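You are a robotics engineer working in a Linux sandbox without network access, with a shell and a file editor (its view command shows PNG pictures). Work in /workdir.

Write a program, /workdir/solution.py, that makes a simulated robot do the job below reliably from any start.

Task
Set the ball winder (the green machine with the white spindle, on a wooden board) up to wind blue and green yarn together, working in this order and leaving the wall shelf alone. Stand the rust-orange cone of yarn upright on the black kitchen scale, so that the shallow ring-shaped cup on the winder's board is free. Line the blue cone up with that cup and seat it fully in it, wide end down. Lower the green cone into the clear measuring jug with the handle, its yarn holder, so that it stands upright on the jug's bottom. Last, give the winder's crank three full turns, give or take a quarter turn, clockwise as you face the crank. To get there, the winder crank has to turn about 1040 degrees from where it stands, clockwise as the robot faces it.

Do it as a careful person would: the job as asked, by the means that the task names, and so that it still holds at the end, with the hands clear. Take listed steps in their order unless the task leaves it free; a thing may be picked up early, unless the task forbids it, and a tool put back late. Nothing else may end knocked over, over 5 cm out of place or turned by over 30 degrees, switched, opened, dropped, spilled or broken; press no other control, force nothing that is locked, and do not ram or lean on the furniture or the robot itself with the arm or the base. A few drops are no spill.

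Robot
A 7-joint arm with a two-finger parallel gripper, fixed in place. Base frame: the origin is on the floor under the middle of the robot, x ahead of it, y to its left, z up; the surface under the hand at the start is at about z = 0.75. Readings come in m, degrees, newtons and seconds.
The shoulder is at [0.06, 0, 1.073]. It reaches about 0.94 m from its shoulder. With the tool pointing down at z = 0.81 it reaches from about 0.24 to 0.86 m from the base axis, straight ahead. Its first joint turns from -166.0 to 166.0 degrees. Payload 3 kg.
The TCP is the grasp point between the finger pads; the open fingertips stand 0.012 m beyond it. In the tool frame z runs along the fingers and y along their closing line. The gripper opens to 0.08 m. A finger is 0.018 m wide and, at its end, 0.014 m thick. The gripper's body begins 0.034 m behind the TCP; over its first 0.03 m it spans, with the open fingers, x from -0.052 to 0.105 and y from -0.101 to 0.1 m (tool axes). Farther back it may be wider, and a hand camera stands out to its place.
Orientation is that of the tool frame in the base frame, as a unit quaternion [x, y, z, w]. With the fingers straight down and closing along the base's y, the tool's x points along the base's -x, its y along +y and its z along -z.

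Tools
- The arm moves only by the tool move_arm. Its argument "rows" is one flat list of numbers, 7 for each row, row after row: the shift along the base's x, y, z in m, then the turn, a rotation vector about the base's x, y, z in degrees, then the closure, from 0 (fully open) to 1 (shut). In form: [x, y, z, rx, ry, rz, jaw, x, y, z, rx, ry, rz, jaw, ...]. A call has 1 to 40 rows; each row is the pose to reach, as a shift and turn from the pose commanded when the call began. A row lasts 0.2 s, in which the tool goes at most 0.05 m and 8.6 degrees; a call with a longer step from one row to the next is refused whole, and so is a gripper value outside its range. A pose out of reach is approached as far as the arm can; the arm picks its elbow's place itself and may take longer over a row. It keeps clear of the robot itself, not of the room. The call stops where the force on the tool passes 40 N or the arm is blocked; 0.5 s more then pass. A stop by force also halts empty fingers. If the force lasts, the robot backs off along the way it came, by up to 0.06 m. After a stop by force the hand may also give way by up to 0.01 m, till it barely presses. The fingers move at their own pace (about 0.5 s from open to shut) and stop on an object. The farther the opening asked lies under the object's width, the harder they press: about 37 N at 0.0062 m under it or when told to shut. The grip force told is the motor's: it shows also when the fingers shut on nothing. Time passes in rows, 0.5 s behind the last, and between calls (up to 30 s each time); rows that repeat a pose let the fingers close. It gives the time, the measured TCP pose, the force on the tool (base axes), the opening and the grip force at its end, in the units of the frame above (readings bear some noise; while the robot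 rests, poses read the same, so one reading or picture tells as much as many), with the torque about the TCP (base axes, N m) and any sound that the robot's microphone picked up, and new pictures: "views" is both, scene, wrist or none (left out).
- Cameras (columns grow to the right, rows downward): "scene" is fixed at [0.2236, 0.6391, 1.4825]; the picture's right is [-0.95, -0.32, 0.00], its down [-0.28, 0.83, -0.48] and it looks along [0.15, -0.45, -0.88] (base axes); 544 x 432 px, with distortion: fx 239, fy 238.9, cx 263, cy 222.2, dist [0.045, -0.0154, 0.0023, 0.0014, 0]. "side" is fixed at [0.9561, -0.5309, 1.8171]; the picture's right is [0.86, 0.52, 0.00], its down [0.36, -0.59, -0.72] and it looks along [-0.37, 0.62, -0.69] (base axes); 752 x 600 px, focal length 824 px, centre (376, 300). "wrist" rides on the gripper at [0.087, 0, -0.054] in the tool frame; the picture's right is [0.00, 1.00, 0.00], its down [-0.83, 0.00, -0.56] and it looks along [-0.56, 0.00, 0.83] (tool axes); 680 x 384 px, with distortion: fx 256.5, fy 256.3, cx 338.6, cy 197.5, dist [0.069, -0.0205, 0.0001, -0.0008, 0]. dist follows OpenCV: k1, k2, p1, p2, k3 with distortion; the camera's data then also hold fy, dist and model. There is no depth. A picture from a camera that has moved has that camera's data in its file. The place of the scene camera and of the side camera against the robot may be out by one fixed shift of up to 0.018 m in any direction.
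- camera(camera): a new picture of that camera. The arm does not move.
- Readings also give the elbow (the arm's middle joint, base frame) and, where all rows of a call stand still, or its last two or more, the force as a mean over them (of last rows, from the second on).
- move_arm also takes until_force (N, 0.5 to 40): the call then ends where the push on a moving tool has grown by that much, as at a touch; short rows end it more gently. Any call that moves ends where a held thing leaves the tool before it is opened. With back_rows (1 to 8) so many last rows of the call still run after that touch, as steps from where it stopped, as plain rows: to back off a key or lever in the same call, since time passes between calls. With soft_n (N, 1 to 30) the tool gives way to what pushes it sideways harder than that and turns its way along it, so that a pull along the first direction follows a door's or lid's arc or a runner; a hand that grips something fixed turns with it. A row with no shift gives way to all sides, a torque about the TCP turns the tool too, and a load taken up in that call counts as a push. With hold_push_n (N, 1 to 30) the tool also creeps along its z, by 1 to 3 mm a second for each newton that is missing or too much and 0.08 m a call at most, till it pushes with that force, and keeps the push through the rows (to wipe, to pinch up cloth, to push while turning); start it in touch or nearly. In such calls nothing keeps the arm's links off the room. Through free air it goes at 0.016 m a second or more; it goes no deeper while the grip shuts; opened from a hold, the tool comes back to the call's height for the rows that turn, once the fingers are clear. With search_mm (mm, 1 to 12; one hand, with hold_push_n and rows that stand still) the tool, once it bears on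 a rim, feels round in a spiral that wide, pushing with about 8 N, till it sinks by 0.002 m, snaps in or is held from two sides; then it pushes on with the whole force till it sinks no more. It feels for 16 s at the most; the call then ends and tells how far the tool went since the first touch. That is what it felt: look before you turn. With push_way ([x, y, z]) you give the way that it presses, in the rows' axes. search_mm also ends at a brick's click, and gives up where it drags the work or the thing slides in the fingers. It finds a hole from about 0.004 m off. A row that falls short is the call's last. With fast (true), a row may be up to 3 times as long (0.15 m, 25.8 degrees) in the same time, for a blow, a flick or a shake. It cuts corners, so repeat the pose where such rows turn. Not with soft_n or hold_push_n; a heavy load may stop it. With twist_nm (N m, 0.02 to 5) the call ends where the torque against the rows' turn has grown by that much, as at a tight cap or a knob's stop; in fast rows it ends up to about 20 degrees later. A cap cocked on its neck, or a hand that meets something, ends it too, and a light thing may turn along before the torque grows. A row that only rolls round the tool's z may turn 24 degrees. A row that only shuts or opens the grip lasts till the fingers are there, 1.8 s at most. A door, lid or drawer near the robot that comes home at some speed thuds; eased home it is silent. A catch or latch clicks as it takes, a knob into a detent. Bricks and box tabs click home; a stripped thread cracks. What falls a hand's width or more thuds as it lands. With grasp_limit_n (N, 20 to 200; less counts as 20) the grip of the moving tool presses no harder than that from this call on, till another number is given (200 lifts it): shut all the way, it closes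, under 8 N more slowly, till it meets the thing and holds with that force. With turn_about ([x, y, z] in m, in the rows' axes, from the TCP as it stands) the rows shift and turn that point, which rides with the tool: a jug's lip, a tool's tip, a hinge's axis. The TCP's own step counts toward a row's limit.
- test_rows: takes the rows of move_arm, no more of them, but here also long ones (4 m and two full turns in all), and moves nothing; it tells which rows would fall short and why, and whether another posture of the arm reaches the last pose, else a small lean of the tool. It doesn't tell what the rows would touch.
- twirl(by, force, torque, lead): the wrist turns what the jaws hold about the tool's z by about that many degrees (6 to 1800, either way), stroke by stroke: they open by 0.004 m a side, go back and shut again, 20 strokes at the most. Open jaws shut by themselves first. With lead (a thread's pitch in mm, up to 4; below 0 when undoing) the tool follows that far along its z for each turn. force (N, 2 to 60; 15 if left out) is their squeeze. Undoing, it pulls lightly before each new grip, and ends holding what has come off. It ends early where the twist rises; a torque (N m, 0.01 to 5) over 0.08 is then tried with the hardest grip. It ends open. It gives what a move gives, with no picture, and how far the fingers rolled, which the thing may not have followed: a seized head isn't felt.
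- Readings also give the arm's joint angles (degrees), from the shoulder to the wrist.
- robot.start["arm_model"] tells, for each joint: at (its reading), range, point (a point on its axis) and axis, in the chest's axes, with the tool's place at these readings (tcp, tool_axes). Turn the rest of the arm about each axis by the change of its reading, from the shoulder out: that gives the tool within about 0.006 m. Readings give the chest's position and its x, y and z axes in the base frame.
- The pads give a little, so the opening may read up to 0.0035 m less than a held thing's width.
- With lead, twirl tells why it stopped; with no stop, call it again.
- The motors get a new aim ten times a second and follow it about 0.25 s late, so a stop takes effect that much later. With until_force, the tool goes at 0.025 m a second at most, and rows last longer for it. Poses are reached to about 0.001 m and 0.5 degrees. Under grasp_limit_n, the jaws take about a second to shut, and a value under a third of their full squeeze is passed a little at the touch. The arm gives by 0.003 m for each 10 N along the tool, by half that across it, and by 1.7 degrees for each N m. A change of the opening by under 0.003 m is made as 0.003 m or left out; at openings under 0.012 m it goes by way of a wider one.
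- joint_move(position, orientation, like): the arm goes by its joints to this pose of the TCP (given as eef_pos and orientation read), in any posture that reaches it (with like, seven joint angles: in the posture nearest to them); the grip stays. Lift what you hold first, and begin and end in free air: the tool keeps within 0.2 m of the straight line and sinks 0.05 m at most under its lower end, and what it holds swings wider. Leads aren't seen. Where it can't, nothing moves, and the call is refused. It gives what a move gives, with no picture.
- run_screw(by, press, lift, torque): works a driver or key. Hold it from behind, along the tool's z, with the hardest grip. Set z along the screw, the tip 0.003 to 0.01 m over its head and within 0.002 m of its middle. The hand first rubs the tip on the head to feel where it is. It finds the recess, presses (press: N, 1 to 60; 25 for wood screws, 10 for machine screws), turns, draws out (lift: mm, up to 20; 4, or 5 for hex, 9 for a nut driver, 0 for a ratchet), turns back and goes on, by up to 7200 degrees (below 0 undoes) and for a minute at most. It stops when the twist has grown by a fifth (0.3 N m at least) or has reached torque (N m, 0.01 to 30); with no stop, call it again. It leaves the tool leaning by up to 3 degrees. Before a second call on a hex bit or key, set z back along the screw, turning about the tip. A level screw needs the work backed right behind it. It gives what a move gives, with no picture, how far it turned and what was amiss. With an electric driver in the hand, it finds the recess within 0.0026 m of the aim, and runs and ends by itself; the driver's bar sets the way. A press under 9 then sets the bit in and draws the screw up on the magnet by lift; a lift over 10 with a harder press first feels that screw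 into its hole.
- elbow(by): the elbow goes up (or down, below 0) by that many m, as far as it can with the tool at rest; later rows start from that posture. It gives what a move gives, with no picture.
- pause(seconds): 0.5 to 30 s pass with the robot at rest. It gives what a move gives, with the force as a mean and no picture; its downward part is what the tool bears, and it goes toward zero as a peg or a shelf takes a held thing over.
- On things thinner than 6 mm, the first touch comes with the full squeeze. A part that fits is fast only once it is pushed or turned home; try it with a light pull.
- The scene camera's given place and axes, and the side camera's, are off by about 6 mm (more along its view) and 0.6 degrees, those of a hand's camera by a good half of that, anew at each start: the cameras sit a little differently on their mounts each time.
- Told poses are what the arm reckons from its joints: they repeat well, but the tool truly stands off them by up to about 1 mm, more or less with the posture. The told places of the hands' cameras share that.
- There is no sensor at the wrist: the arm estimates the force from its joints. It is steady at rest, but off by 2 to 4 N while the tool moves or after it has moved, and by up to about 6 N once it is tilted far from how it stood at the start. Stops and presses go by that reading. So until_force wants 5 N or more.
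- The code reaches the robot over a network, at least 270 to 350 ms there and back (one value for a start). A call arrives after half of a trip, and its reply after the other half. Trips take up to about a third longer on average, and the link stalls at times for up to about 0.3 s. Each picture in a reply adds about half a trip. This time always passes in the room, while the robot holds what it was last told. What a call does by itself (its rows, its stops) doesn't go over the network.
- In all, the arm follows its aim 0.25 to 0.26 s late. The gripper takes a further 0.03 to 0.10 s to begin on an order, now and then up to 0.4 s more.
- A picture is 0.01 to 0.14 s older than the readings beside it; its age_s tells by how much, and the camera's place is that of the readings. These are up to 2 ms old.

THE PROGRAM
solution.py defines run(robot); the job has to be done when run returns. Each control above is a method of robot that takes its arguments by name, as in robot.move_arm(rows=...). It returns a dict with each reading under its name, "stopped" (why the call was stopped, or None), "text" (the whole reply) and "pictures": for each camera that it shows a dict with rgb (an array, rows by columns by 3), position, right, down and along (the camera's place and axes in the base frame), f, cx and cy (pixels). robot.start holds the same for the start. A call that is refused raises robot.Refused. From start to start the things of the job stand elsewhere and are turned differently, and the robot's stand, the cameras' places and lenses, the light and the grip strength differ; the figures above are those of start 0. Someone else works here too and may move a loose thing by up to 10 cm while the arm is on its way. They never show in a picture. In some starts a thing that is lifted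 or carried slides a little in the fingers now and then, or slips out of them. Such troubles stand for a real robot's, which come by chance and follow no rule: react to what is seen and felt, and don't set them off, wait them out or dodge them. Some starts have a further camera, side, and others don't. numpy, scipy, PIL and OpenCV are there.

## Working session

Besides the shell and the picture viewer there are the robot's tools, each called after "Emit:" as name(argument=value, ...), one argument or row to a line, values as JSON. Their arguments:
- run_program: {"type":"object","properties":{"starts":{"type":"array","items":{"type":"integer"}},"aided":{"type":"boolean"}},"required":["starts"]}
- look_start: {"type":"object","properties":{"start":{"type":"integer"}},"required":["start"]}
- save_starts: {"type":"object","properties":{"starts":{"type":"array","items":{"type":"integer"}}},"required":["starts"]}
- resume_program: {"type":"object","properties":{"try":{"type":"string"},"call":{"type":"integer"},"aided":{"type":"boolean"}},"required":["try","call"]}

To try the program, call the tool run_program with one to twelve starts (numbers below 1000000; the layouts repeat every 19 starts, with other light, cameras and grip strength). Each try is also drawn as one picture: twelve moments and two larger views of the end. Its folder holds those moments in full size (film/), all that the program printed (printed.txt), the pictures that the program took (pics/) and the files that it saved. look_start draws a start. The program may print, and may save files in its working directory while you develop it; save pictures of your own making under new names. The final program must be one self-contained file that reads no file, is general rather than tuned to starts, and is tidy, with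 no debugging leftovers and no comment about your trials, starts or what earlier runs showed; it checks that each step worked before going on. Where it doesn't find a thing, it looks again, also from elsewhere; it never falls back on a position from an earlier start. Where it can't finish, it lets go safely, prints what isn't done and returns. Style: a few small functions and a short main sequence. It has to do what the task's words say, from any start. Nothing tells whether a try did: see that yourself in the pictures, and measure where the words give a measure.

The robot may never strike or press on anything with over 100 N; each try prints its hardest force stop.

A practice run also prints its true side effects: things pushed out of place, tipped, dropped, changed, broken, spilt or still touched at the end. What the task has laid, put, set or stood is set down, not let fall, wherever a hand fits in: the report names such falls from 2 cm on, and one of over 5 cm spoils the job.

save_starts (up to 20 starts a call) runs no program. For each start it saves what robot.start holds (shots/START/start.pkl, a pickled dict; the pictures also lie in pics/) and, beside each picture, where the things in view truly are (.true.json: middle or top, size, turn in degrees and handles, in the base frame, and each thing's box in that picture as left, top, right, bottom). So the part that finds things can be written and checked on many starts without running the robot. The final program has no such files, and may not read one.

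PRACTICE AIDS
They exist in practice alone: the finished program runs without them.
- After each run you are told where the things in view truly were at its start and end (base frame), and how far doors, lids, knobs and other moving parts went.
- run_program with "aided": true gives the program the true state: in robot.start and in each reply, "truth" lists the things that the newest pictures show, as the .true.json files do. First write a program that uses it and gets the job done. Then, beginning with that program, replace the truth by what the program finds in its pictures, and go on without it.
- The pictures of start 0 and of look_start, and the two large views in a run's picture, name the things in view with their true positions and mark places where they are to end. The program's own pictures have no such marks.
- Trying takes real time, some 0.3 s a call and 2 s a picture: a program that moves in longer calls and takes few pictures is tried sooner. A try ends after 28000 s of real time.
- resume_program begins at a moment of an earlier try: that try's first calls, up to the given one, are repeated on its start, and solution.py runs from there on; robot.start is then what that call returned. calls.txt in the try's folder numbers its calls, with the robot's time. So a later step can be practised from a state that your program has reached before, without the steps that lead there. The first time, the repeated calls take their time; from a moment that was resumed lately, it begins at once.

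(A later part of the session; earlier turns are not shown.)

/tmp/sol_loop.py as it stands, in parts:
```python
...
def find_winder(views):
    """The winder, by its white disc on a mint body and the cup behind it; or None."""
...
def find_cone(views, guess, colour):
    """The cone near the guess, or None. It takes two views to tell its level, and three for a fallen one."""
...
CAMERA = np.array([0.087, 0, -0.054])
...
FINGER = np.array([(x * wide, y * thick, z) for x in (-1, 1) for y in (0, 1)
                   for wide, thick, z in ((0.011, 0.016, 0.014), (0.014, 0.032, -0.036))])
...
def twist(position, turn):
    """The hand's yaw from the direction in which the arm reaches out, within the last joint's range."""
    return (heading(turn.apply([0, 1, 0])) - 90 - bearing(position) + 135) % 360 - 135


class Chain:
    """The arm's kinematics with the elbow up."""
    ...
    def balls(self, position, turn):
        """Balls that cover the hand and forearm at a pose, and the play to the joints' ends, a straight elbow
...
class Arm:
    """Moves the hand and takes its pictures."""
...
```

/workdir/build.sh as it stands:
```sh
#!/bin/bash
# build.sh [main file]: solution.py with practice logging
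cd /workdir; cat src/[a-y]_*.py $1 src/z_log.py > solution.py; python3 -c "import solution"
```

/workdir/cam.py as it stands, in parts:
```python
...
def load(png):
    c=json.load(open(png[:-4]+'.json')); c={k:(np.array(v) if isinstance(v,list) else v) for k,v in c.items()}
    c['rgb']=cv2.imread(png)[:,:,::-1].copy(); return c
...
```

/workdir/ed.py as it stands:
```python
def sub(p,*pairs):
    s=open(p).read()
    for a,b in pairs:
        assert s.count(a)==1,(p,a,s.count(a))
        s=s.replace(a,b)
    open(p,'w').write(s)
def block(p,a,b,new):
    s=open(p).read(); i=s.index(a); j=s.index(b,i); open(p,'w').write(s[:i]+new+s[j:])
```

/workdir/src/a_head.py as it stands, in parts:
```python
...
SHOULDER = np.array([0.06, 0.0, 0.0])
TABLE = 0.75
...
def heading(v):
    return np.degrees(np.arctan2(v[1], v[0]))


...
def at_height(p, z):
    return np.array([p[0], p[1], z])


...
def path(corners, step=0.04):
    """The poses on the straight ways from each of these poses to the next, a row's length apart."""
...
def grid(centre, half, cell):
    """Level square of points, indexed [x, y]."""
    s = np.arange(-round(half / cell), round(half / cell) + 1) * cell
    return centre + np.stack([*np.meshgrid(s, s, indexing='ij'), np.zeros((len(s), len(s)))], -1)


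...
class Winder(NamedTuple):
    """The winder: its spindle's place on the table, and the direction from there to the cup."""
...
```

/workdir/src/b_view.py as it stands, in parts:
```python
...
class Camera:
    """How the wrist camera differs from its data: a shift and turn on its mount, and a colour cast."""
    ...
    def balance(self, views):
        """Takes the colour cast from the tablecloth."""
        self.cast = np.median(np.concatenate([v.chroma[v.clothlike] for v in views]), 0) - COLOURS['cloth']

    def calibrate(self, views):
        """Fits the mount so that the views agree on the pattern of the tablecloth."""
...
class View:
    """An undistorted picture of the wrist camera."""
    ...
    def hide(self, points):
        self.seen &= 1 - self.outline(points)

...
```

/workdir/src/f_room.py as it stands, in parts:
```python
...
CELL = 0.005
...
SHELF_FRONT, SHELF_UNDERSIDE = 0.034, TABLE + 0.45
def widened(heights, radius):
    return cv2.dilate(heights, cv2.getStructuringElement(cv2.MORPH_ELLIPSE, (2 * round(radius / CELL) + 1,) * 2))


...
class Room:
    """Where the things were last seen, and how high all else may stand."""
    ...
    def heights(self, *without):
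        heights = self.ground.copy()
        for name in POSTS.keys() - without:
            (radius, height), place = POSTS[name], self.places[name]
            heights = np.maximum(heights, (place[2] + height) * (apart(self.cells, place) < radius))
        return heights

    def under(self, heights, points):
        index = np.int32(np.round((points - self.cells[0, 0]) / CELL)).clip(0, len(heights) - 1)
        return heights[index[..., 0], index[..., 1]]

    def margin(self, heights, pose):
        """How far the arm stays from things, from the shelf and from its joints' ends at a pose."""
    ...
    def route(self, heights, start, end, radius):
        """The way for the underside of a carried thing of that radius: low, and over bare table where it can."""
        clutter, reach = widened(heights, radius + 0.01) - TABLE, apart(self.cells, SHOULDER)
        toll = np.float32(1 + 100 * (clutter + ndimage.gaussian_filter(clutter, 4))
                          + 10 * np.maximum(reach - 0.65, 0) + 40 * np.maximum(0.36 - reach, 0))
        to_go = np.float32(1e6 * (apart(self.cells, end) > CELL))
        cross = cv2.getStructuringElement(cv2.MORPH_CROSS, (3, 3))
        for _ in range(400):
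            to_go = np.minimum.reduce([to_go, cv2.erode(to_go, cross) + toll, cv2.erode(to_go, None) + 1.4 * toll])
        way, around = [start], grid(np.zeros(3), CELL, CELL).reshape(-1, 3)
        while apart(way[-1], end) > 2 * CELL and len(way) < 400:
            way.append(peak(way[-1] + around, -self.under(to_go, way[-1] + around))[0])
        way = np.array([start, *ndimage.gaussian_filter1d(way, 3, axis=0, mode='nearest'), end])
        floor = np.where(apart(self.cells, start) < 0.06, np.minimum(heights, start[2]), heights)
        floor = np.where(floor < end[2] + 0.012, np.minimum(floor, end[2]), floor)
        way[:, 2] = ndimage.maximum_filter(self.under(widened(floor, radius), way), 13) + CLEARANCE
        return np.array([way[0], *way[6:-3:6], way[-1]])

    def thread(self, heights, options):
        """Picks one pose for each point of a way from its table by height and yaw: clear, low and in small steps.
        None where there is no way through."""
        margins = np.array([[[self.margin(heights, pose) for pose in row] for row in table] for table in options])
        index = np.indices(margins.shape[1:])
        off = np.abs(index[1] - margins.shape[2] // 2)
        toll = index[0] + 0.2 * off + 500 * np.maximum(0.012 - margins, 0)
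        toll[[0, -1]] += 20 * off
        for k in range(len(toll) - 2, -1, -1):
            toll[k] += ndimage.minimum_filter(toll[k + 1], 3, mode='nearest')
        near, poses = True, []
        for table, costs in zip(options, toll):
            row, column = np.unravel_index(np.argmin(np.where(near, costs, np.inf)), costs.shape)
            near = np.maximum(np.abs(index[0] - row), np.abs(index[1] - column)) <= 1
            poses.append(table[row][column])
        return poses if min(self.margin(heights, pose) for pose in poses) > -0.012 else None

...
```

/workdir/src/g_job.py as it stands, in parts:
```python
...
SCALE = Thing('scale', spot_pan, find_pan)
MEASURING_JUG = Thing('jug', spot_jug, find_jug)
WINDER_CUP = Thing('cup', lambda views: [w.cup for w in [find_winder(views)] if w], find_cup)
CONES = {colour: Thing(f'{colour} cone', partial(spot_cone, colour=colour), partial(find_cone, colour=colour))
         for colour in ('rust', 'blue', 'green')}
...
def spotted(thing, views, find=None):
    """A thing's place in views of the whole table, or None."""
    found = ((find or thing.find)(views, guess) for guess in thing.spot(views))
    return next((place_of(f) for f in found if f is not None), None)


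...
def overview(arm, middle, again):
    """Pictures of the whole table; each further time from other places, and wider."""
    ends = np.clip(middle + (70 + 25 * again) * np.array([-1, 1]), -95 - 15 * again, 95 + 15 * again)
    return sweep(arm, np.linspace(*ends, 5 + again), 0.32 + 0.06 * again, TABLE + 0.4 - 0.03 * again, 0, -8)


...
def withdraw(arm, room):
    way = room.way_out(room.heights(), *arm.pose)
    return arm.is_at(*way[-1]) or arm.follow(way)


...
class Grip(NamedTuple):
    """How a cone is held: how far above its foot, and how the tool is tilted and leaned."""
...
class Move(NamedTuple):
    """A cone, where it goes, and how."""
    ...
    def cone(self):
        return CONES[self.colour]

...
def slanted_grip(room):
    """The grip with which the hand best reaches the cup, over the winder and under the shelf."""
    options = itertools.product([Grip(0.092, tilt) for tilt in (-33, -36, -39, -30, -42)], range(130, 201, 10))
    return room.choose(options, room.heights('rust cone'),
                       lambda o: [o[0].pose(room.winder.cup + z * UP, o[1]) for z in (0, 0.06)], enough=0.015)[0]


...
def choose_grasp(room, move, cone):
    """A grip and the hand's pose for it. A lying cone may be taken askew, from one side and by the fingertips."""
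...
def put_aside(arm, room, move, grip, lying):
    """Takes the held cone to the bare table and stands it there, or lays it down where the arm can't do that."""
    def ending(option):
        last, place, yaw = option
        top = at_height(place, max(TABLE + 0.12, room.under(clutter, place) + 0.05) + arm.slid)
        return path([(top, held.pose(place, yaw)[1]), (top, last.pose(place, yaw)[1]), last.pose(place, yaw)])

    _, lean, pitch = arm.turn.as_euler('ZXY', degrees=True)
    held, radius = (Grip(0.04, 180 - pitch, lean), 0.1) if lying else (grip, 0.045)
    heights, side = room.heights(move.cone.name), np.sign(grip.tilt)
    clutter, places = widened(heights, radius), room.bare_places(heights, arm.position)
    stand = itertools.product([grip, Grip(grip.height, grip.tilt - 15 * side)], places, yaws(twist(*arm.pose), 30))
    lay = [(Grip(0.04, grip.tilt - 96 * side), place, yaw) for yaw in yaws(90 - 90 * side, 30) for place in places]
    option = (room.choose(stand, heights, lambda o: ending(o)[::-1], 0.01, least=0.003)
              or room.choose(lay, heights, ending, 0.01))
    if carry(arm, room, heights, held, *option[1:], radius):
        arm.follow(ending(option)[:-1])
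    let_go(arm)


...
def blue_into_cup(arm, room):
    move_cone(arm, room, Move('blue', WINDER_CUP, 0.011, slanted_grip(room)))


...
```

```bash
cd /workdir; d=runs/034_start2015; sed -n '44,125p' $d/calls.txt | awk '{printf "%s:%s:%s ", $1,$2,substr($4,1,3)}'; echo; ls $d/pics | grep png | head -50 | tr '\n' ' '; echo; python3 - <<'EOF'
import json,glob,numpy as np
for f in sorted(glob.glob('/workdir/runs/034_start2015/pics/*wrist.json'))[12:44]:
    j=json.load(open(f)); print(f.split('/')[-1][:3],np.round(j['position'],3),np.round(j['along'],2), end=' | ')
EOF
echo; grep -n -B1 -A14 'pick/move_cone' runs/035_start2015/log.txt | grep -v '^\S* *cone\|crank' | sed -n '22,50p' | cut -c1-200
```

```text
44:98.5:mov 45:98.9:cam 46:101.2:mov 47:101.5:cam 48:104.3:mov 49:107.4:joi 50:110.4:mov 51:110.8:cam 52:114.2:mov 53:116.3:joi 54:118.5:joi 55:120.1:mov 56:120.5:cam 57:122.8:mov 58:123.1:cam 59:126.5:mov 60:126.8:cam 61:130.8:mov 62:131.1:cam 63:133.2:mov 64:148.2:mov 65:156.4:mov 66:161.3:mov 67:161.6:cam 68:164.5:mov 69:166.7:mov 70:167.2:cam 71:170.0:mov 72:174.8:mov 73:176.3:mov 74:178.3:mov 75:180.2:mov 76:183.7:mov 77:186.1:mov 78:188.6:joi 79:191.7:mov 80:192.0:cam 81:195.2:mov 82:195.5:cam 83:198.1:mov 84:198.4:cam 85:201.9:mov 86:202.2:cam 87:206.0:mov 88:208.1:joi 89:210.5:mov 90:216.5:mov 91:218.3:mov 92:225.7:mov 93:227.5:mov 94:231.0:mov 95:234.0:mov 96:236.5:joi 97:239.5:mov 98:239.9:cam 99:242.9:mov 100:243.2:cam 101:245.7:mov 102:246.1:cam 103:249.6:mov 104:249.9:cam 105:254.0:mov 106:254.4:cam 107:257.3:mov 108:257.6:cam 109:260.9:mov 110:261.3:cam 111:265.1:mov 112:268.3:joi 113:270.7:mov 114:276.7:mov 115:278.6:mov 116:280.6:mov 117:282.5:mov 118:285.9:mov 119:288.9:mov 120:291.6:joi 121:294.6:mov 122:295.0:cam 123:297.9:mov 124:298.3:cam 125:300.9:mov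 
000_scene.png 000_side.png 000_wrist.png 003_wrist.png 006_wrist.png 008_wrist.png 011_wrist.png 013_wrist.png 017_wrist.png 020_wrist.png 022_wrist.png 026_wrist.png 031_wrist.png 036_wrist.png 042_wrist.png 044_wrist.png 049_wrist.png 056_wrist.png 058_wrist.png 060_wrist.png 066_wrist.png 072_wrist.png 075_wrist.png 077_wrist.png 080_wrist.png 087_wrist.png 091_wrist.png 103_wrist.png 105_wrist.png 108_wrist.png 110_wrist.png 125_wrist.png 127_wrist.png 129_wrist.png 131_wrist.png 134_wrist.png 136_wrist.png 138_wrist.png 152_wrist.png 155_wrist.png 157_wrist.png 159_wrist.png 161_wrist.png 163_wrist.png 166_wrist.png 179_wrist.png 182_wrist.png 184_wrist.png 186_wrist.png 188_wrist.png 
042 [ 0.342 -0.861  1.011] [ 0.01  0.02 -1.  ] | 044 [ 0.342 -0.862  0.951] [ 0.01  0.02 -1.  ] | 049 [ 0.635 -0.345  0.998] [-0.    0.02 -1.  ] | 056 [ 0.627 -0.299  1.103] [ 0.  0. -1.] | 058 [ 0.627 -0.298  1.103] [ 0.  0. -1.] | 060 [ 0.622 -0.179  1.103] [-0.    0.01 -1.  ] | 066 [ 0.356 -0.818  1.043] [ 0.  0. -1.] | 072 [ 0.091 -0.493  1.103] [ 0.    0.01 -1.  ] | 075 [ 0.19  -0.427  1.104] [-0. -0. -1.] | 077 [ 0.054 -0.517  0.995] [ 0.02  0.02 -1.  ] | 080 [ 0.053 -0.516  0.934] [ 0.02  0.01 -1.  ] | 087 [ 0.34  -0.862  0.999] [ 0.01  0.02 -1.  ] | 091 [ 0.342 -0.862  0.998] [ 0.    0.02 -1.  ] | 103 [ 0.355 -0.82   1.043] [ 0. -0. -1.] | 105 [ 0.418 -0.573  1.093] [-0.11  0.18 -0.98] | 108 [ 0.482 -0.459  1.093] [-0.14  0.15 -0.98] | 110 [ 0.286 -0.582  1.092] [-0.07  0.2  -0.98] | 125 [ 0.357 -0.82   1.043] [-0.  0. -1.] | 127 [ 0.438 -0.626  1.093] [-0.11  0.18 -0.98] | 129 [ 0.505 -0.514  1.092] [-0.14  0.16 -0.98] | 131 [ 0.308 -0.632  1.093] [-0.07  0.19 -0.98] | 134 [ 0.403 -0.542  1.092] [-0.11  0.18 -0.98] | 136 [ 0.426 -0.383  1.104] [-0.    0.01 -1.  ] | 138 [ 0.251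 -0.494  1.104] [-0.  0. -1.] | 152 [ 0.357 -0.821  1.043] [ 0.  0. -1.] | 155 [ 0.44  -0.625  1.093] [-0.11  0.18 -0.98] | 157 [ 0.506 -0.514  1.092] [-0.14  0.17 -0.98] | 159 [ 0.31  -0.632  1.093] [-0.07  0.2  -0.98] | 161 [ 0.404 -0.54   1.093] [-0.11  0.17 -0.98] | 163 [ 0.426 -0.383  1.103] [ 0.    0.01 -1.  ] | 166 [ 0.25  -0.493  1.103] [ 0. -0. -1.] | 179 [ 0.356 -0.821  1.043] [-0.  0. -1.] | 
207-59 PIC 20 still_there pick move_cone
212-        . stand 0.83 0.9
213:60 t129 move_ 4 pick/move_cone/blue_into_cup [0.09, -0.493, 0.843] r0.49 tw120 ti-33 w 0.08 F [-3.8, -0.9, 1.5] q [-78, 15, -5, 139, -73, 29, -50]  
214-61 PIC 21 still_there pick move_cone
219-        . stand 0.8 0.83
220:62 t131 move_ 4 grip/pick/move_cone [0.09, -0.493, 0.841] r0.49 tw120 ti-33 w 0.0535 F [-2.9, -1.2, 0.4] q [-78, 15, -5, 139, -73, 29, -50]  
221-        . margin 15.5
222-63 t140 move_ 25 carry/deliver/move_cone [0.356, -0.822, 0.904] r0.87 tw140 ti-33 w 0.0535 F [-2.3, 0.1, -1.5] q [-73, 68, 14, 43, -45, 50, -117]  
223-64 PIC 22 deliver move_cone blue_into_cup
228-        . cup 0.62
229-65 t144 move_ 4 set_down/deliver/move_cone [0.357, -0.822, 0.857] r0.87 tw140 ti-33 w 0.0535 F [-0.9, -0.6, 0.5] q [-72, 74, 12, 39, -45, 48, -116] stopped in row 3: the force on the tool changed 
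230-66 t145 move_ 4 grip/release/set_down [0.356, -0.822, 0.857] r0.87 tw140 ti-33 w 0.08 F [-1.3, -1.0, -0.7] q [-72, 74, 12, 38, -44, 48, -116]  
231-67 t149 move_ 3 release/set_down/deliver [0.356, -0.822, 0.917] r0.87 tw140 ti-33 w 0.08 F [-1.5, -2.5, -2.2] q [-73, 67, 13, 43, -43, 51, -118]  
232-        . margin 13.75
233-        . margin 4.0
234-        . margin 14.81
--
311-89 t193 joint 0 swing/move_to/pick [0.112, -0.285, 1.04] r0.29 tw-20 ti-0 w 0.08 F [1.3, 0.2, -1.3] q [-80, -48, 0, 164, 1, 63, 20]  
312:90 t196 move_ 6 move_to/pick/move_cone [0.111, -0.285, 0.911] r0.29 tw-20 ti0 w 0.08 F [1.0, -0.8, -0.2] q [-107, -34, 36, 174, 32, 39, -1]  
313-91 PIC 29 still_there pick move_cone
318-        . stand 0.68 0.71
319:92 t200 move_ 4 pick/move_cone/green_into_jug [0.112, -0.285, 0.852] r0.29 tw-20 ti0 w 0.08 F [0.2, -1.2, 1.1] q [-117, -17, 50, 174, 38, 22, -5]  
320-93 PIC 30 still_there pick move_cone
325-        . stand 0.5 0.69
326:94 t203 move_ 4 grip/pick/move_cone [0.112, -0.285, 0.852] r0.29 tw-20 ti0 w 0.0508 F [0.6, -0.7, 2.6] q [-117, -18, 50, 174, 38, 22, -5]  
327-        . margin 13.37
328-95 t209 move_ 20 carry/deliver/move_cone [0.363, -0.12, 1.045] r0.33 tw-60 ti-0 w 0.0508 F [0.6, -2.5, -4.0] q [-76, -59, 49, 156, 42, 76, 24]  
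329-96 PIC 31 deliver move_cone green_into_jug
334-        . jug 0.4 0.4 0.25 0.1
```

```bash
cd /workdir; python3 - <<'EOF'
import cv2,numpy as np
d='runs/034_start2015/pics/'
ims=[cv2.imread(d+f'{n:03d}_wrist.png') for n in (80,87,91,105)]
ims=[cv2.resize(i,(600,339)) for i in ims]
cv2.imwrite('v/f2015.png',np.vstack([np.hstack(ims[:2]),np.hstack(ims[2:])]))
EOF
cat > solution.py <<'EOF'
def run(robot):
    print(robot.start['text'][:900])
    r=robot.camera(camera='scene'); r=robot.camera(camera='wrist')
    for o in r.get('truth') or []:
        if o['name']=='cone of yarn': print(o.get('centre'),o.get('tilt'))
EOF
```

```text
(no output)
```

View /workdir/v/f2015.png

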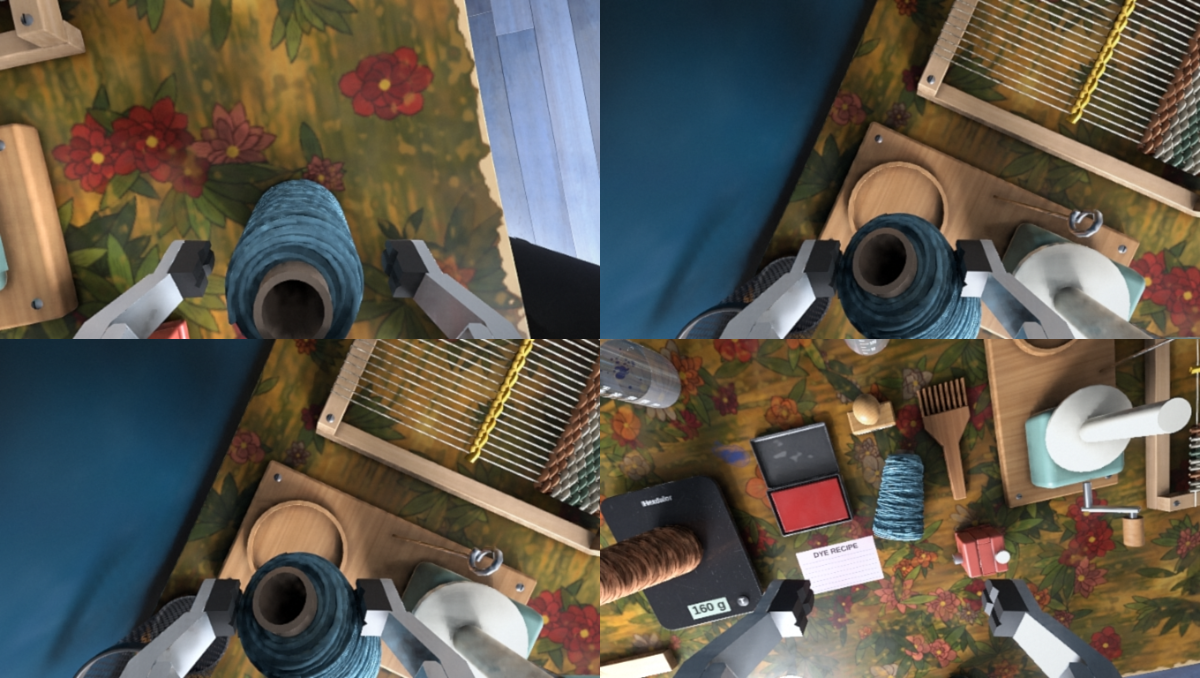

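Emit:
resume_program(
  try="034_start2015",
  call=64,
  aided=true,
)

```text
start 2015: the program ran to its end; ended at 149 s after 2 calls; force stops 0; side effects: cone blue is still touched; picture: runs/036_start2015/film.png
truly, at the start (base frame, m): cone of yarn middle [0.357, -0.824, 0.825], turned -135.0 degrees; kitchen scale pan top [0.628, -0.303, 0.768], turned -135.0 degrees; cone of yarn middle [0.091, -0.494, 0.809], turned -35.0 degrees; cone cup of the ball winder top [0.357, -0.824, 0.766], turned -135.0 degrees; cone of yarn middle [0.114, -0.285, 0.809], turned 128.0 degrees; dye jug top [0.365, -0.12, 0.754], turned 91.0 degrees; winder crank middle [0.161, -0.654, 0.83], turned to 40.0 degrees (shut 0.0, open 360.0); measuring jug middle [0.365, -0.106, 0.822], turned 91.0 degrees; index card middle [0.414, -0.385, 0.75], turned -135.0 degrees; kitchen scale tare button middle [0.516, -0.268, 0.769], slid to -0.0 (shut 0.0, open 0.002); counter key middle [0.235, -0.543, 0.807], slid to -0.0 (shut 0.0, open 0.005); number wheel middle [0.248, -0.524, 0.777], turned to -0.0 degrees (shut 0.0, open 360.0); row counter middle [0.248, -0.53, 0.775], turned -135.0 degrees; ink pad middle [0.523, -0.481, 0.758], turned -135.0 degrees; stirring stick middle [0.398, -0.684, 1.235], turned -135.0 degrees; kitchen scale middle [0.615, -0.29, 0.759], turned -135.0 degrees
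truly, at the end (base frame, m): cone of yarn middle [0.629, -0.301, 0.827], turned -104.0 degrees; kitchen scale pan top [0.628, -0.303, 0.768], turned -135.0 degrees; cone of yarn middle [0.125, -0.494, 0.854], turned -20.0 degrees; cone cup of the ball winder top [0.357, -0.824, 0.766], turned -135.0 degrees; cone of yarn middle [0.114, -0.285, 0.809], turned 128.0 degrees; dye jug top [0.365, -0.12, 0.754], turned 91.0 degrees; winder crank middle [0.161, -0.654, 0.83], turned to 40.0 degrees (shut 0.0, open 360.0); counter key middle [0.235, -0.543, 0.807], slid to -0.0 (shut 0.0, open 0.005); number wheel middle [0.248, -0.524, 0.777], turned to -0.0 degrees (shut 0.0, open 360.0); row counter middle [0.248, -0.53, 0.775], turned -135.0 degrees; winder spindle middle [0.251, -0.718, 0.838], turned to 200.0 degrees (shut 0.0, open 360.0); weaving comb middle [0.368, -0.636, 0.755], turned -135.0 degrees; index card middle [0.414, -0.385, 0.75], turned -135.0 degrees; rubber stamp middle [0.481, -0.608, 0.789], turned -135.0 degrees; lap loom middle [0.106, -0.898, 0.767], turned -135.0 degrees; ink pad middle [0.523, -0.481, 0.758], turned -135.0 degrees
truly, parts that move: winder crank turns from 0 (shut) to 360 (open) degrees: 40 at the start, 40 to 40 on the way, 40 at the end; kitchen scale tare button slides from 0 (shut) to 2 (open) mm: -0 at the start, -0 to -0 on the way, -0 at the end; counter key slides from 0 (shut) to 5 (open) mm: -0 at the start, -0 to -0 on the way, -0 at the end; number wheel turns from 0 (shut) to 360 (open) degrees: -0 at the start, -0 to -0 on the way, -0 at the end; mister trigger turns from 0 (shut) to 20 (open) degrees: -0 at the start, -0 to -0 on the way, -0 at the end; winder spindle turns from 0 (shut) to 360 (open) degrees: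 200 at the start, 200 to 200 on the way, 200 at the end; button box lid turns from 0 (shut) to 100 (open) degrees: -0 at the start, -0 to -0 on the way, -0 at the end; carder feed roller turns from 0 (shut) to 360 (open) degrees: 0 at the start, 0 to 0 on the way, 0 at the end
clock: 148.2
eef_pos: [0.1244, -0.4931, 0.8868]
orientation: [-0.39, 0.875, -0.117, -0.261]
wrist_force: [-2.0, -2.3, -1.3]
wrist_torque: [0.36, -0.18, -0.05]
gripper_width: 0.0535
grip_force: 38.3
joint angles: [-81.1, 7.8, -0.2, 142.2, -74.6, 26.0, -61.4]
elbow: [0.079, -0.123, 1.375]
joints allow a turn about the tool's z of: [180.0, -140.0]
chest position: [-0.0004, 0.0, 1.073]
chest axes: [[1.0, 0.0, 0.0], [0.0, 1.0, 0.0], [0.0, 0.0, 1.0]]
[0.629, -0.301, 0.827] 0
[0.125, -0.494, 0.854] 0
[0.114, -0.285, 0.809] 0
```

Emit:
resume_program(
  try="034_start2015",
  call=63,
)

```text
start 2015: the program ran to its end; ended at 134 s after 2 calls; force stops 0; side effects: cone blue is still touched; picture: runs/037_start2015/film.png
truly, at the start (base frame, m): cone of yarn middle [0.357, -0.824, 0.825], turned -135.0 degrees; kitchen scale pan top [0.628, -0.303, 0.768], turned -135.0 degrees; cone of yarn middle [0.091, -0.494, 0.809], turned -35.0 degrees; cone cup of the ball winder top [0.357, -0.824, 0.766], turned -135.0 degrees; cone of yarn middle [0.114, -0.285, 0.809], turned 128.0 degrees; dye jug top [0.365, -0.12, 0.754], turned 91.0 degrees; winder crank middle [0.161, -0.654, 0.83], turned to 40.0 degrees (shut 0.0, open 360.0); measuring jug middle [0.365, -0.106, 0.822], turned 91.0 degrees; index card middle [0.414, -0.385, 0.75], turned -135.0 degrees; kitchen scale tare button middle [0.516, -0.268, 0.769], slid to -0.0 (shut 0.0, open 0.002); counter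 key middle [0.235, -0.543, 0.807], slid to -0.0 (shut 0.0, open 0.005); number wheel middle [0.248, -0.524, 0.777], turned to -0.0 degrees (shut 0.0, open 360.0); row counter middle [0.248, -0.53, 0.775], turned -135.0 degrees; ink pad middle [0.523, -0.481, 0.758], turned -135.0 degrees; stirring stick middle [0.398, -0.684, 1.235], turned -135.0 degrees; kitchen scale middle [0.615, -0.29, 0.759], turned -135.0 degrees
truly, at the end (base frame, m): cone of yarn middle [0.629, -0.301, 0.827], turned -104.0 degrees; kitchen scale pan top [0.628, -0.303, 0.768], turned -135.0 degrees; cone of yarn middle [0.09, -0.493, 0.809], turned -35.0 degrees; cone cup of the ball winder top [0.357, -0.824, 0.766], turned -135.0 degrees; cone of yarn middle [0.114, -0.285, 0.809], turned 128.0 degrees; dye jug top [0.365, -0.12, 0.754], turned 91.0 degrees; winder crank middle [0.161, -0.654, 0.83], turned to 40.0 degrees (shut 0.0, open 360.0); counter key middle [0.235, -0.543, 0.807], slid to -0.0 (shut 0.0, open 0.005); number wheel middle [0.248, -0.524, 0.777], turned to -0.0 degrees (shut 0.0, open 360.0); row counter middle [0.248, -0.53, 0.775], turned -135.0 degrees; winder spindle middle [0.251, -0.718, 0.838], turned to 200.0 degrees (shut 0.0, open 360.0); weaving comb middle [0.368, -0.636, 0.755], turned -135.0 degrees; index card middle [0.414, -0.385, 0.75], turned -135.0 degrees; lap loom middle [0.106, -0.898, 0.767], turned -135.0 degrees; rubber stamp middle [0.481, -0.608, 0.789], turned -135.0 degrees; yellow weft row middle [0.115, -0.907, 0.781], slid to 0.06 (shut 0.0, open 0.09)
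truly, parts that move: winder crank turns from 0 (shut) to 360 (open) degrees: 40 at the start, 40 to 40 on the way, 40 at the end; kitchen scale tare button slides from 0 (shut) to 2 (open) mm: -0 at the start, -0 to -0 on the way, -0 at the end; counter key slides from 0 (shut) to 5 (open) mm: -0 at the start, -0 to -0 on the way, -0 at the end; number wheel turns from 0 (shut) to 360 (open) degrees: -0 at the start, -0 to -0 on the way, -0 at the end; mister trigger turns from 0 (shut) to 20 (open) degrees: -0 at the start, -0 to -0 on the way, -0 at the end; winder spindle turns from 0 (shut) to 360 (open) degrees: 200 at the start, 200 to 200 on the way, 200 at the end; button box lid turns from 0 (shut) to 100 (open) degrees: -0 at the start, -0 to -0 on the way, -0 at the end; carder feed roller turns from 0 (shut) to 360 (open) degrees: 0 at the start, 0 to 0 on the way, 0 at the end
clock: 133.2
eef_pos: [0.0897, -0.4924, 0.842]
orientation: [-0.276, 0.919, -0.083, -0.269]
wrist_force: [-1.4, -0.7, 0.1]
mean force: [-1.16, -1.23, 0.51]
wrist_torque: [0.25, -0.07, -0.03]
gripper_width: 0.0535
grip_force: 38.0
joint angles: [-82.7, 15.0, -0.8, 139.2, -73.4, 29.9, -50.0]
elbow: [0.0791, -0.1609, 1.357]
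joints allow a turn about the tool's z of: [170.0, -160.0]
chest position: [-0.0004, 0.0, 1.073]
chest axes: [[1.0, 0.0, 0.0], [0.0, 1.0, 0.0], [0.0, 0.0, 1.0]]
```

```bash
cd /workdir; cat runs/034_start2015/pics/003_wrist.json | tr -d ' \n' | cut -c1-600; echo; ls shots/1 shots | head -40 | tr '\n' ' '
```

```text
{"position":[0.0388,-0.2398,1.2155],"right":[0.9963,-0.0863,0.002],"down":[-0.0783,-0.8934,0.4425],"along":[-0.0364,-0.441,-0.8968],"f":256.5,"cx":338.6,"cy":197.5,"fy":256.3,"dist":[0.069,-0.0205,0.0001,-0.0008,0],"model":"radial","age_s":0.034}

shots: 0 1 10 11 12 13 14 15 16 17 18 2 3 4 5 6 7 8 9  shots/1: pics start.pkl 
```

```bash
cd /workdir; ./build.sh; cat > c45.py <<'EOF'
# rebuilds the room of a finished try from its pictures
import json,glob,pickle,sys,numpy as np
from PIL import Image
import solution as S
from solution import *
S.DEBUG=lambda *a:None
def load(d,n=8):
    cam=Camera(); views=[]
    for f in sorted(glob.glob(d+'/pics/*_wrist.json'))[1:n+1]:
        p=json.load(open(f)); p['rgb']=np.array(Image.open(f[:-5]+'.png').convert('RGB'))
        v=View(p,cam); R=np.array([p['right'],p['down'],p['along']]).T@np.linalg.inv(np.array([[0,1,0],[-0.83,0,-0.56],[-0.56,0,0.83]]).T)
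        turn=Rot.from_matrix(R); pos=np.array(p['position'])-turn.apply(CAMERA)
        for side in(-1,1): v.hide(pos+turn.apply((FINGER+(0,0.04,0))*(1,side,1)))
        views.append(v)
    cam.balance(views[:5]); cam.calibrate(views); winder=find_winder(views)
    places={t.name:spotted(t,views) for t in(SCALE,MEASURING_JUG)}
    for c in('blue','green'): places[f'{c} cone']=spotted(CONES[c],views,partial(find_standing,colour=c,reach=0.03))
    st=pickle.load(open('shots/1/start.pkl','rb'))
    room=Room(Chain(st),views,winder,{**places,'cup':winder.cup,'rust cone':places['scale']})
    return room
if __name__=='__main__':
    room=load('runs/034_start2015'); pickle.dump(room,open('room2015.pkl','wb'))
    H=room.heights('blue cone')
    for y in(-0.4923,-0.4924,-0.4925,-0.4926):
        w=room.route(H,np.array([0.0897,y,0.75]),room.places['cup'],0.045)
        print(y,len(w),w[-3:].round(3).tolist())
EOF
python3 c45.py
```

```text
-0.4923 21 [[0.36, -0.747, 0.811], [0.359, -0.777, 0.811], [0.356, -0.82, 0.811]]
-0.4924 21 [[0.36, -0.747, 0.811], [0.359, -0.777, 0.811], [0.356, -0.82, 0.811]]
-0.4925 68 [[0.125, -0.492, 0.795], [0.125, -0.492, 0.811], [0.356, -0.82, 0.811]]
-0.4926 22 [[0.359, -0.773, 0.811], [0.356, -0.8, 0.811], [0.356, -0.82, 0.811]]
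```

```bash
cd /workdir; cat > /tmp/e4.py <<'EOF'
import sys; sys.path.insert(0,'/workdir')
from ed import *
sub('/workdir/src/f_room.py',
("way, around = [start], grid(","way, around = [self.under(self.cells, start)], grid("))
EOF
python3 /tmp/e4.py; ./build.sh; cat > c46.py <<'EOF'
from c45 import *
room=pickle.load(open('room2015.pkl','rb')); H=room.heights('blue cone')
for y in(-0.4925,-0.4875,-0.49):
  for x in (0.0897,0.0925):
    w=room.route(H,np.array([x,y,0.75]),room.places['cup'],0.045); print(len(w),np.diff(w[:,:2],axis=0).__abs__().max().round(3),end=' | ')
print()
d='runs/034_start2015/pics/'; cam=Camera(); vs=[]
for n in(105,108,110):
    p=json.load(open(d+f'{n}_wrist.json')); p['rgb']=np.array(Image.open(d+f'{n}_wrist.png').convert('RGB')); vs.append(View(p,cam))
cam.balance(vs); cone=find_cone(vs,np.array([0.39,-0.54,0.75]),'blue'); print(cone,cone.tilt,heading(cone.axis))
move=Move('blue',WINDER_CUP,0.011,slanted_grip(room)); room.places['blue cone']=cone.foot
S.DEBUG=lambda *a:print('   ',a)
grip,pose=choose_grasp(room,move,cone); print(grip,pose[0],pose[1].as_euler('ZXY',degrees=True),twist(*pose),room.margin(H,pose))
class A:
    position,turn=pose; slid=0; holding=False
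    @property
    def pose(s): return s.position,s.turn
    def follow(s,p,**k): print('follow',len(p),p[-1][0]); return True
ot=room.thread
def th(h,options):
    m=np.array([[[room.margin(h,p) for p in r] for r in t] for t in options])
    for t,mm in zip(options,m): print(t[0][3][0].round(3),round(twist(*t[0][3])),(mm.max(1)*1000).round().astype(int).tolist(),(mm.max(0)*1000).round().astype(int).tolist())
    return ot(h,options)
room.thread=th
put_aside(A(),room,move,grip,True)
EOF
python3 c46.py
```

```text
22 0.03 | 22 0.03 | 22 0.03 | 22 0.03 | 22 0.03 | 22 0.03 | 
Cone(foot=array([ 0.36720979, -0.48901767,  0.7857591 ]), axis=array([ 0.45450486, -0.88411932, -0.10843598])) 96.22516445721054 -62.793374226745556
    ('margin', np.float64(6.154759474226505))
Grip(height=0.092, tilt=-90, lean=0) [ 0.4087074  -0.57087975  0.77871999] [116.11125312  -9.94043368 173.6795737 ] 174.69364106644275 0.0061547594742265045
    ('margin', np.float64(13.316664473106865))
[ 0.409 -0.571  0.93 ] 175 [6, 0, 0, -3, -5, -5] [6, -5, -15, -22, -25, -50, -1000]
[ 0.391 -0.545  0.93 ] 147 [32, 31, 32, 34, 25, 6] [31, 34, 32, 21, 9, -3, -12]
[ 0.385 -0.52   0.93 ] 120 [35, 36, 35, 36, 34, 25] [28, 30, 32, 33, 36, 36, 26]
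```

```bash
cd /workdir; cat >> c46.py <<'EOF'
print('by height at the start yaw:',[(z,round(1000*room.margin(H,(at_height(pose[0],z),pose[1])))) for z in (0.79,0.81,0.83,0.85,0.87,0.89,0.91,0.93)])
W=widened(H,0.1); print('clutter',room.under(W,pose[0]),room.under(widened(H,0.06),pose[0]), 'along', heading(room.winder.along),(pose[0]-room.winder.spindle)@room.winder.along)
c,r,play=room.chain.balls(at_height(pose[0],0.93),pose[1]); b=(c-room.winder.spindle)@room.winder.along
sh=np.hypot(np.maximum(SHELF_FRONT-b,0),np.maximum(SHELF_UNDERSIDE-c[:,2],0))-r; k=sh.argmin(); print(k,len(c),sh[k],c[k],b[k],r[k],play)
EOF
python3 c46.py | tail -3; sed -n 1,25p exp_jug.py
```

```text
by height at the start yaw: [(0.79, 8), (0.81, 18), (0.83, 25), (0.85, 29), (0.87, 36), (0.89, 16), (0.91, -3), (0.93, -22)]
clutter 0.845 0.845 along -45.25 0.010267982758209067
0 34 -0.02231152348360974 [ 0.38230427 -0.61447124  1.17475019] 0.02263782821391602 0.05 0.2651221952518957

def run(robot):
    arm=Arm(robot); room=survey(arm); m=Move('green', MEASURING_JUG, 0.014, Grip(0.101, 0), 0, 0.055, TABLE + JUG_HEIGHT - 0.032)
    for k in range(10):
        SPY.say(f'#### move {k}')
        try:
            move_cone(arm,room,m)
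            SPY.say(f'#### out {k}')
            g=pick(arm,room,m,Cone(room.places['green cone']))
            if g:
                put_aside(arm,room,m,g,False); room.places['green cone']=at_height(arm.position,TABLE)
        except Unfinished as e:
            let_go(arm); print('FAILED at move',k,e); return
    print('loop done')
```

```bash
cd /workdir; cat > /tmp/e5.py <<'EOF'
import sys; sys.path.insert(0,'/workdir')
from ed import *
sub('/workdir/src/f_room.py',
("500 * np.maximum(0.012 - margins, 0)\n","500 * np.maximum(0.012 - margins, 0) + 1000 * (margins <= -0.012)\n"))
sub('/workdir/src/g_job.py',
("(Grip(0.04, 180 - pitch, lean), 0.1)","(Grip(0.02, 180 - pitch, lean), 0.1)"))
EOF
python3 /tmp/e5.py
python3 - <<'EOF'
import pickle,sys,numpy as np,base64,zlib
sys.path.insert(0,'/workdir')
import solution
room=pickle.load(open('/workdir/room2015.pkl','rb'))
st=pickle.load(open('/workdir/shots/1/start.pkl','rb'))
d=dict(ground=np.float32(room.ground),winder=[x.tolist() for x in room.winder],places={k:np.array(v).tolist() for k,v in room.places.items()},model=st['arm_model'])
open('/workdir/exp_res.py','w').write(f'''
def run(robot):
    import pickle,base64,zlib
    d=pickle.loads(zlib.decompress(base64.b64decode({base64.b64encode(zlib.compress(pickle.dumps(d)))!r})))
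    robot.start=dict(robot.start,arm_model=d['model'])
    arm=Arm(robot); room=Room.__new__(Room); room.chain=arm.chain; room.winder=Winder(*map(np.array,d['winder']))
    room.places={{k:np.array(v) for k,v in d['places'].items()}}; room.cells=grid(at_height(SHOULDER,TABLE),1.05,CELL); room.ground=np.float64(d['ground']).round(4)
    room.places['blue cone']=at_height(arm.position,TABLE)
    withdraw(arm,room); vs=overview(arm,-60,0); arm.camera.balance(vs); arm.camera.calibrate(vs)
    try: blue_into_cup(arm,room); print('done')
    except Unfinished as e: print('FAILED',e)
''')
EOF
./build.sh exp_res.py; python3 c46.py | sed -n '4,12p' | cut -c1-150
```

```text
Grip(height=0.092, tilt=-90, lean=0) [ 0.4087074  -0.57087975  0.77871999] [116.11125312  -9.94043368 173.6795737 ] 174.69364106644275 0.0061547594742
    ('margin', np.float64(13.316664473106865))
[ 0.409 -0.571  0.91 ] 175 [17, 6, 0, 0, -3, -5] [17, 9, 1, -3, -5, -50, -1000]
[ 0.391 -0.545  0.91 ] 147 [31, 32, 31, 32, 34, 25] [31, 34, 32, 30, 20, 10, 3]
[ 0.385 -0.52   0.91 ] 120 [35, 35, 36, 35, 36, 34] [28, 30, 32, 33, 36, 36, 35]
follow 4 [ 0.385 -0.52   0.91 ]
follow 16 [ 0.385 -0.52   0.87 ]
by height at the start yaw: [(0.79, 8), (0.81, 18), (0.83, 25), (0.85, 29), (0.87, 36), (0.89, 16), (0.91, -3), (0.93, -22)]
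clutter 0.845 0.845 along -45.25 0.010267982758209067
```

Emit:
resume_program(
  try="034_start2015",
  call=76,
  aided=true,
)

```text
start 2015: the program ran to its end; ended at 324 s after 81 calls; force stops 1, the hardest at 40 N; side effects: none; picture: runs/038_start2015/film.png
truly, at the start (base frame, m): cone of yarn middle [0.357, -0.824, 0.825], turned -135.0 degrees; kitchen scale pan top [0.628, -0.303, 0.768], turned -135.0 degrees; cone of yarn middle [0.091, -0.494, 0.809], turned -35.0 degrees; cone cup of the ball winder top [0.357, -0.824, 0.766], turned -135.0 degrees; cone of yarn middle [0.114, -0.285, 0.809], turned 128.0 degrees; dye jug top [0.365, -0.12, 0.754], turned 91.0 degrees; winder crank middle [0.161, -0.654, 0.83], turned to 40.0 degrees (shut 0.0, open 360.0); measuring jug middle [0.365, -0.106, 0.822], turned 91.0 degrees; index card middle [0.414, -0.385, 0.75], turned -135.0 degrees; kitchen scale tare button middle [0.516, -0.268, 0.769], slid to -0.0 (shut 0.0, open 0.002); counter key middle [0.235, -0.543, 0.807], slid to -0.0 (shut 0.0, open 0.005); number wheel middle [0.248, -0.524, 0.777], turned to -0.0 degrees (shut 0.0, open 360.0); row counter middle [0.248, -0.53, 0.775], turned -135.0 degrees; ink pad middle [0.523, -0.481, 0.758], turned -135.0 degrees; stirring stick middle [0.398, -0.684, 1.235], turned -135.0 degrees; kitchen scale middle [0.615, -0.29, 0.759], turned -135.0 degrees
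truly, at the end (base frame, m): cone of yarn middle [0.629, -0.301, 0.827], turned -104.0 degrees; kitchen scale pan top [0.628, -0.303, 0.768], turned -135.0 degrees; cone of yarn middle [0.393, -0.542, 0.779], turned 25.0 degrees; cone cup of the ball winder top [0.357, -0.824, 0.766], turned -135.0 degrees; cone of yarn middle [0.114, -0.285, 0.809], turned 128.0 degrees; dye jug top [0.365, -0.12, 0.754], turned 91.0 degrees; winder crank middle [0.162, -0.653, 0.832], turned to 35.5 degrees (shut 0.0, open 360.0); counter key middle [0.235, -0.543, 0.807], slid to -0.0 (shut 0.0, open 0.005); number wheel middle [0.248, -0.524, 0.777], turned to -0.0 degrees (shut 0.0, open 360.0); row counter middle [0.248, -0.53, 0.775], turned -135.0 degrees; winder spindle middle [0.251, -0.718, 0.838], turned to 177.6 degrees (shut 0.0, open 360.0); index card middle [0.414, -0.385, 0.75], turned -135.0 degrees; weaving comb middle [0.368, -0.636, 0.755], turned -135.0 degrees; stirring stick middle [0.398, -0.684, 1.235], turned -135.0 degrees; rubber stamp middle [0.481, -0.608, 0.789], turned -135.0 degrees; ink pad middle [0.523, -0.481, 0.758], turned -135.0 degrees
truly, parts that move: winder crank turns from 0 (shut) to 360 (open) degrees: 40 at the start, 35.5 to 40 on the way, 35.5 at the end; kitchen scale tare button slides from 0 (shut) to 2 (open) mm: -0 at the start, -0 to -0 on the way, -0 at the end; counter key slides from 0 (shut) to 5 (open) mm: -0 at the start, -0 to -0 on the way, -0 at the end; number wheel turns from 0 (shut) to 360 (open) degrees: -0 at the start, -0 to -0 on the way, -0 at the end; winder spindle turns from 0 (shut) to 360 (open) degrees: 200 at the start, 177.6 to 200 on the way, 177.6 at the end; yellow weft row slides from 0 (shut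) to 90 (open) mm: 60 at the start, 60 to 60 on the way, 60 at the end
FAILED the blue cone is not to be seen
calls 81 pics 35 clock 323.1 cpu 20
```

```bash
cd /workdir; grep -v 'crank\|^ *cone' runs/038_start2015/log.txt | sed -E 's/ F \[.*\] q \[[^]]*\]//' | cut -c1-130 | awk 'NR<=12 || /stop|fallen|lean/ ' | head -40; grep -c PIC runs/038_start2015/log.txt; python3 - <<'EOF'
import pickle,sys,numpy as np
sys.path.insert(0,'/workdir')
import solution as S
from solution import *
S.DEBUG=lambda *a:None
L=pickle.load(open('/workdir/runs/038_start2015/log.pkl','rb')); cam=Camera()
vs=[View(e['pic'],cam) for e in L[:5]]; cam.balance(vs); cam.calibrate(vs); print(cam.cast,cam.mount.round(4))
for e in L[5:14]: print(e['n'],e['who'],np.round(e['pic']['position'],2))
EOF
```

```text
        . margin 11.62
1 t186 move_ 6 withdraw [0.378, -0.509, 1.041] r0.60 tw150 ti-33 w 0.08  
2 t188 joint 0 swing/sweep/overview [0.131, -0.474, 1.111] r0.48 tw75 ti-14 w 0.08  
3 t191 joint 0 swing/sweep/overview [0.032, -0.319, 1.15] r0.32 tw-0 ti-8 w 0.08  
4 PIC 0 sweep overview
5 t193 joint 0 swing/sweep/overview [0.176, -0.298, 1.15] r0.32 tw0 ti-8 w 0.08  
6 PIC 1 sweep overview
7 t195 joint 0 swing/sweep/overview [0.296, -0.216, 1.15] r0.32 tw0 ti-8 w 0.08  
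8 PIC 2 sweep overview
9 t198 joint 0 swing/sweep/overview [0.368, -0.089, 1.15] r0.32 tw-0 ti-8 w 0.08  
10 PIC 3 sweep overview
11 t200 joint 0 swing/sweep/overview [0.375, 0.056, 1.15] r0.32 tw0 ti-8 w 0.08  
        . fallen -1.09
        . fallen 0.47
        . fallen 0.09
        . fallen 0.21
        . fallen 0.38
        . fallen 0.0
35
[0.03998293 0.02408889] [ 0.0025 -0.1135  0.0804  0.0033 -0.0048  0.0087]
16 ['look_down', 'seek', 'move_cone'] [ 0.36 -0.82  1.04]
18 ['look_down', 'seek', 'move_cone'] [ 0.42 -0.57  1.09]
20 ['look_down', 'seek', 'move_cone'] [ 0.48 -0.46  1.09]
22 ['look_down', 'seek', 'move_cone'] [ 0.29 -0.58  1.09]
27 ['sweep', 'overview', 'seek'] [ 0.04 -0.24  1.22]
29 ['sweep', 'overview', 'seek'] [ 0.15 -0.22  1.22]
31 ['sweep', 'overview', 'seek'] [ 0.24 -0.16  1.22]
33 ['sweep', 'overview', 'seek'] [ 0.29 -0.06  1.22]
35 ['sweep', 'overview', 'seek'] [0.3  0.05 1.22]
```

```bash
cd /workdir; python3 - <<'EOF'
import sys,re
sys.path.insert(0,'/workdir')
import c45, solution as S, numpy as np
cams=[]
C=S.Camera
class K(C):
    def __init__(s): C.__init__(s); cams.append(s)
c45.Camera=K
c45.load('runs/034_start2015'); cam=cams[0]; print(cam.mount.round(4),cam.cast)
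s=open('exp_res.py').read()
s=s.replace("withdraw(arm,room); vs=overview(arm,-60,0); arm.camera.balance(vs); arm.camera.calibrate(vs)",f"arm.camera.mount=np.array({cam.mount.tolist()}); arm.camera.cast=np.array({cam.cast.tolist()})")
open('exp_res.py','w').write(s)
EOF
./build.sh exp_res.py
```

```text
[ 0.0013 -0.0001 -0.0036  0.0023  0.0018 -0.0044] [0.04411139 0.02198866]
```

Emit:
resume_program(
  try="034_start2015",
  call=76,
  aided=true,
)

```text
start 2015: the program ran to its end; ended at 303 s after 52 calls; force stops 0; side effects: none; picture: runs/039_start2015/film.png
truly, at the start (base frame, m): cone of yarn middle [0.357, -0.824, 0.825], turned -135.0 degrees; kitchen scale pan top [0.628, -0.303, 0.768], turned -135.0 degrees; cone of yarn middle [0.091, -0.494, 0.809], turned -35.0 degrees; cone cup of the ball winder top [0.357, -0.824, 0.766], turned -135.0 degrees; cone of yarn middle [0.114, -0.285, 0.809], turned 128.0 degrees; dye jug top [0.365, -0.12, 0.754], turned 91.0 degrees; winder crank middle [0.161, -0.654, 0.83], turned to 40.0 degrees (shut 0.0, open 360.0); measuring jug middle [0.365, -0.106, 0.822], turned 91.0 degrees; index card middle [0.414, -0.385, 0.75], turned -135.0 degrees; kitchen scale tare button middle [0.516, -0.268, 0.769], slid to -0.0 (shut 0.0, open 0.002); counter key middle [0.235, -0.543, 0.807], slid to -0.0 (shut 0.0, open 0.005); number wheel middle [0.248, -0.524, 0.777], turned to -0.0 degrees (shut 0.0, open 360.0); row counter middle [0.248, -0.53, 0.775], turned -135.0 degrees; ink pad middle [0.523, -0.481, 0.758], turned -135.0 degrees; stirring stick middle [0.398, -0.684, 1.235], turned -135.0 degrees; kitchen scale middle [0.615, -0.29, 0.759], turned -135.0 degrees
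truly, at the end (base frame, m): cone of yarn middle [0.629, -0.301, 0.827], turned -104.0 degrees; kitchen scale pan top [0.628, -0.303, 0.768], turned -135.0 degrees; cone of yarn middle [0.357, -0.823, 0.825], turned -13.0 degrees; cone cup of the ball winder top [0.357, -0.824, 0.766], turned -135.0 degrees; cone of yarn middle [0.114, -0.285, 0.809], turned 128.0 degrees; dye jug top [0.365, -0.12, 0.754], turned 91.0 degrees; winder crank middle [0.162, -0.653, 0.832], turned to 35.5 degrees (shut 0.0, open 360.0); winder spindle middle [0.251, -0.718, 0.838], turned to 177.6 degrees (shut 0.0, open 360.0); pen pot middle [0.495, -0.778, 0.799], turned -135.0 degrees; water beaker middle [0.545, -0.7, 0.797], turned -135.0 degrees; rubber stamp middle [0.481, -0.608, 0.789], turned -135.0 degrees; weaving comb middle [0.368, -0.636, 0.755], turned -135.0 degrees; stirring stick middle [0.398, -0.684, 1.235], turned -135.0 degrees; wooden button box middle [0.495, -0.735, 1.25], turned -135.0 degrees; counter key middle [0.235, -0.543, 0.807], slid to -0.0 (shut 0.0, open 0.005); button box lid middle [0.495, -0.735, 1.273], turned to -0.0 degrees (shut 0.0, open 100.0)
truly, parts that move: winder crank turns from 0 (shut) to 360 (open) degrees: 40 at the start, 35.5 to 40 on the way, 35.5 at the end; kitchen scale tare button slides from 0 (shut) to 2 (open) mm: -0 at the start, -0 to -0 on the way, -0 at the end; counter key slides from 0 (shut) to 5 (open) mm: -0 at the start, -0 to -0 on the way, -0 at the end; number wheel turns from 0 (shut) to 360 (open) degrees: -0 at the start, -0 to -0 on the way, -0 at the end; winder spindle turns from 0 (shut) to 360 (open) degrees: 177.6 at the start, 177.6 to 177.6 on the way, 177.6 at the end; yellow weft row slides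 from 0 (shut) to 90 (open) mm: 60 at the start, 60 to 60 on the way, 60 at the end; button box lid turns from 0 (shut) to 100 (open) degrees: -0 at the start, -0 to -0 on the way, -0 at the end
the blue cone had fallen over
done
calls 52 pics 13 clock 302.3 cpu 9
```

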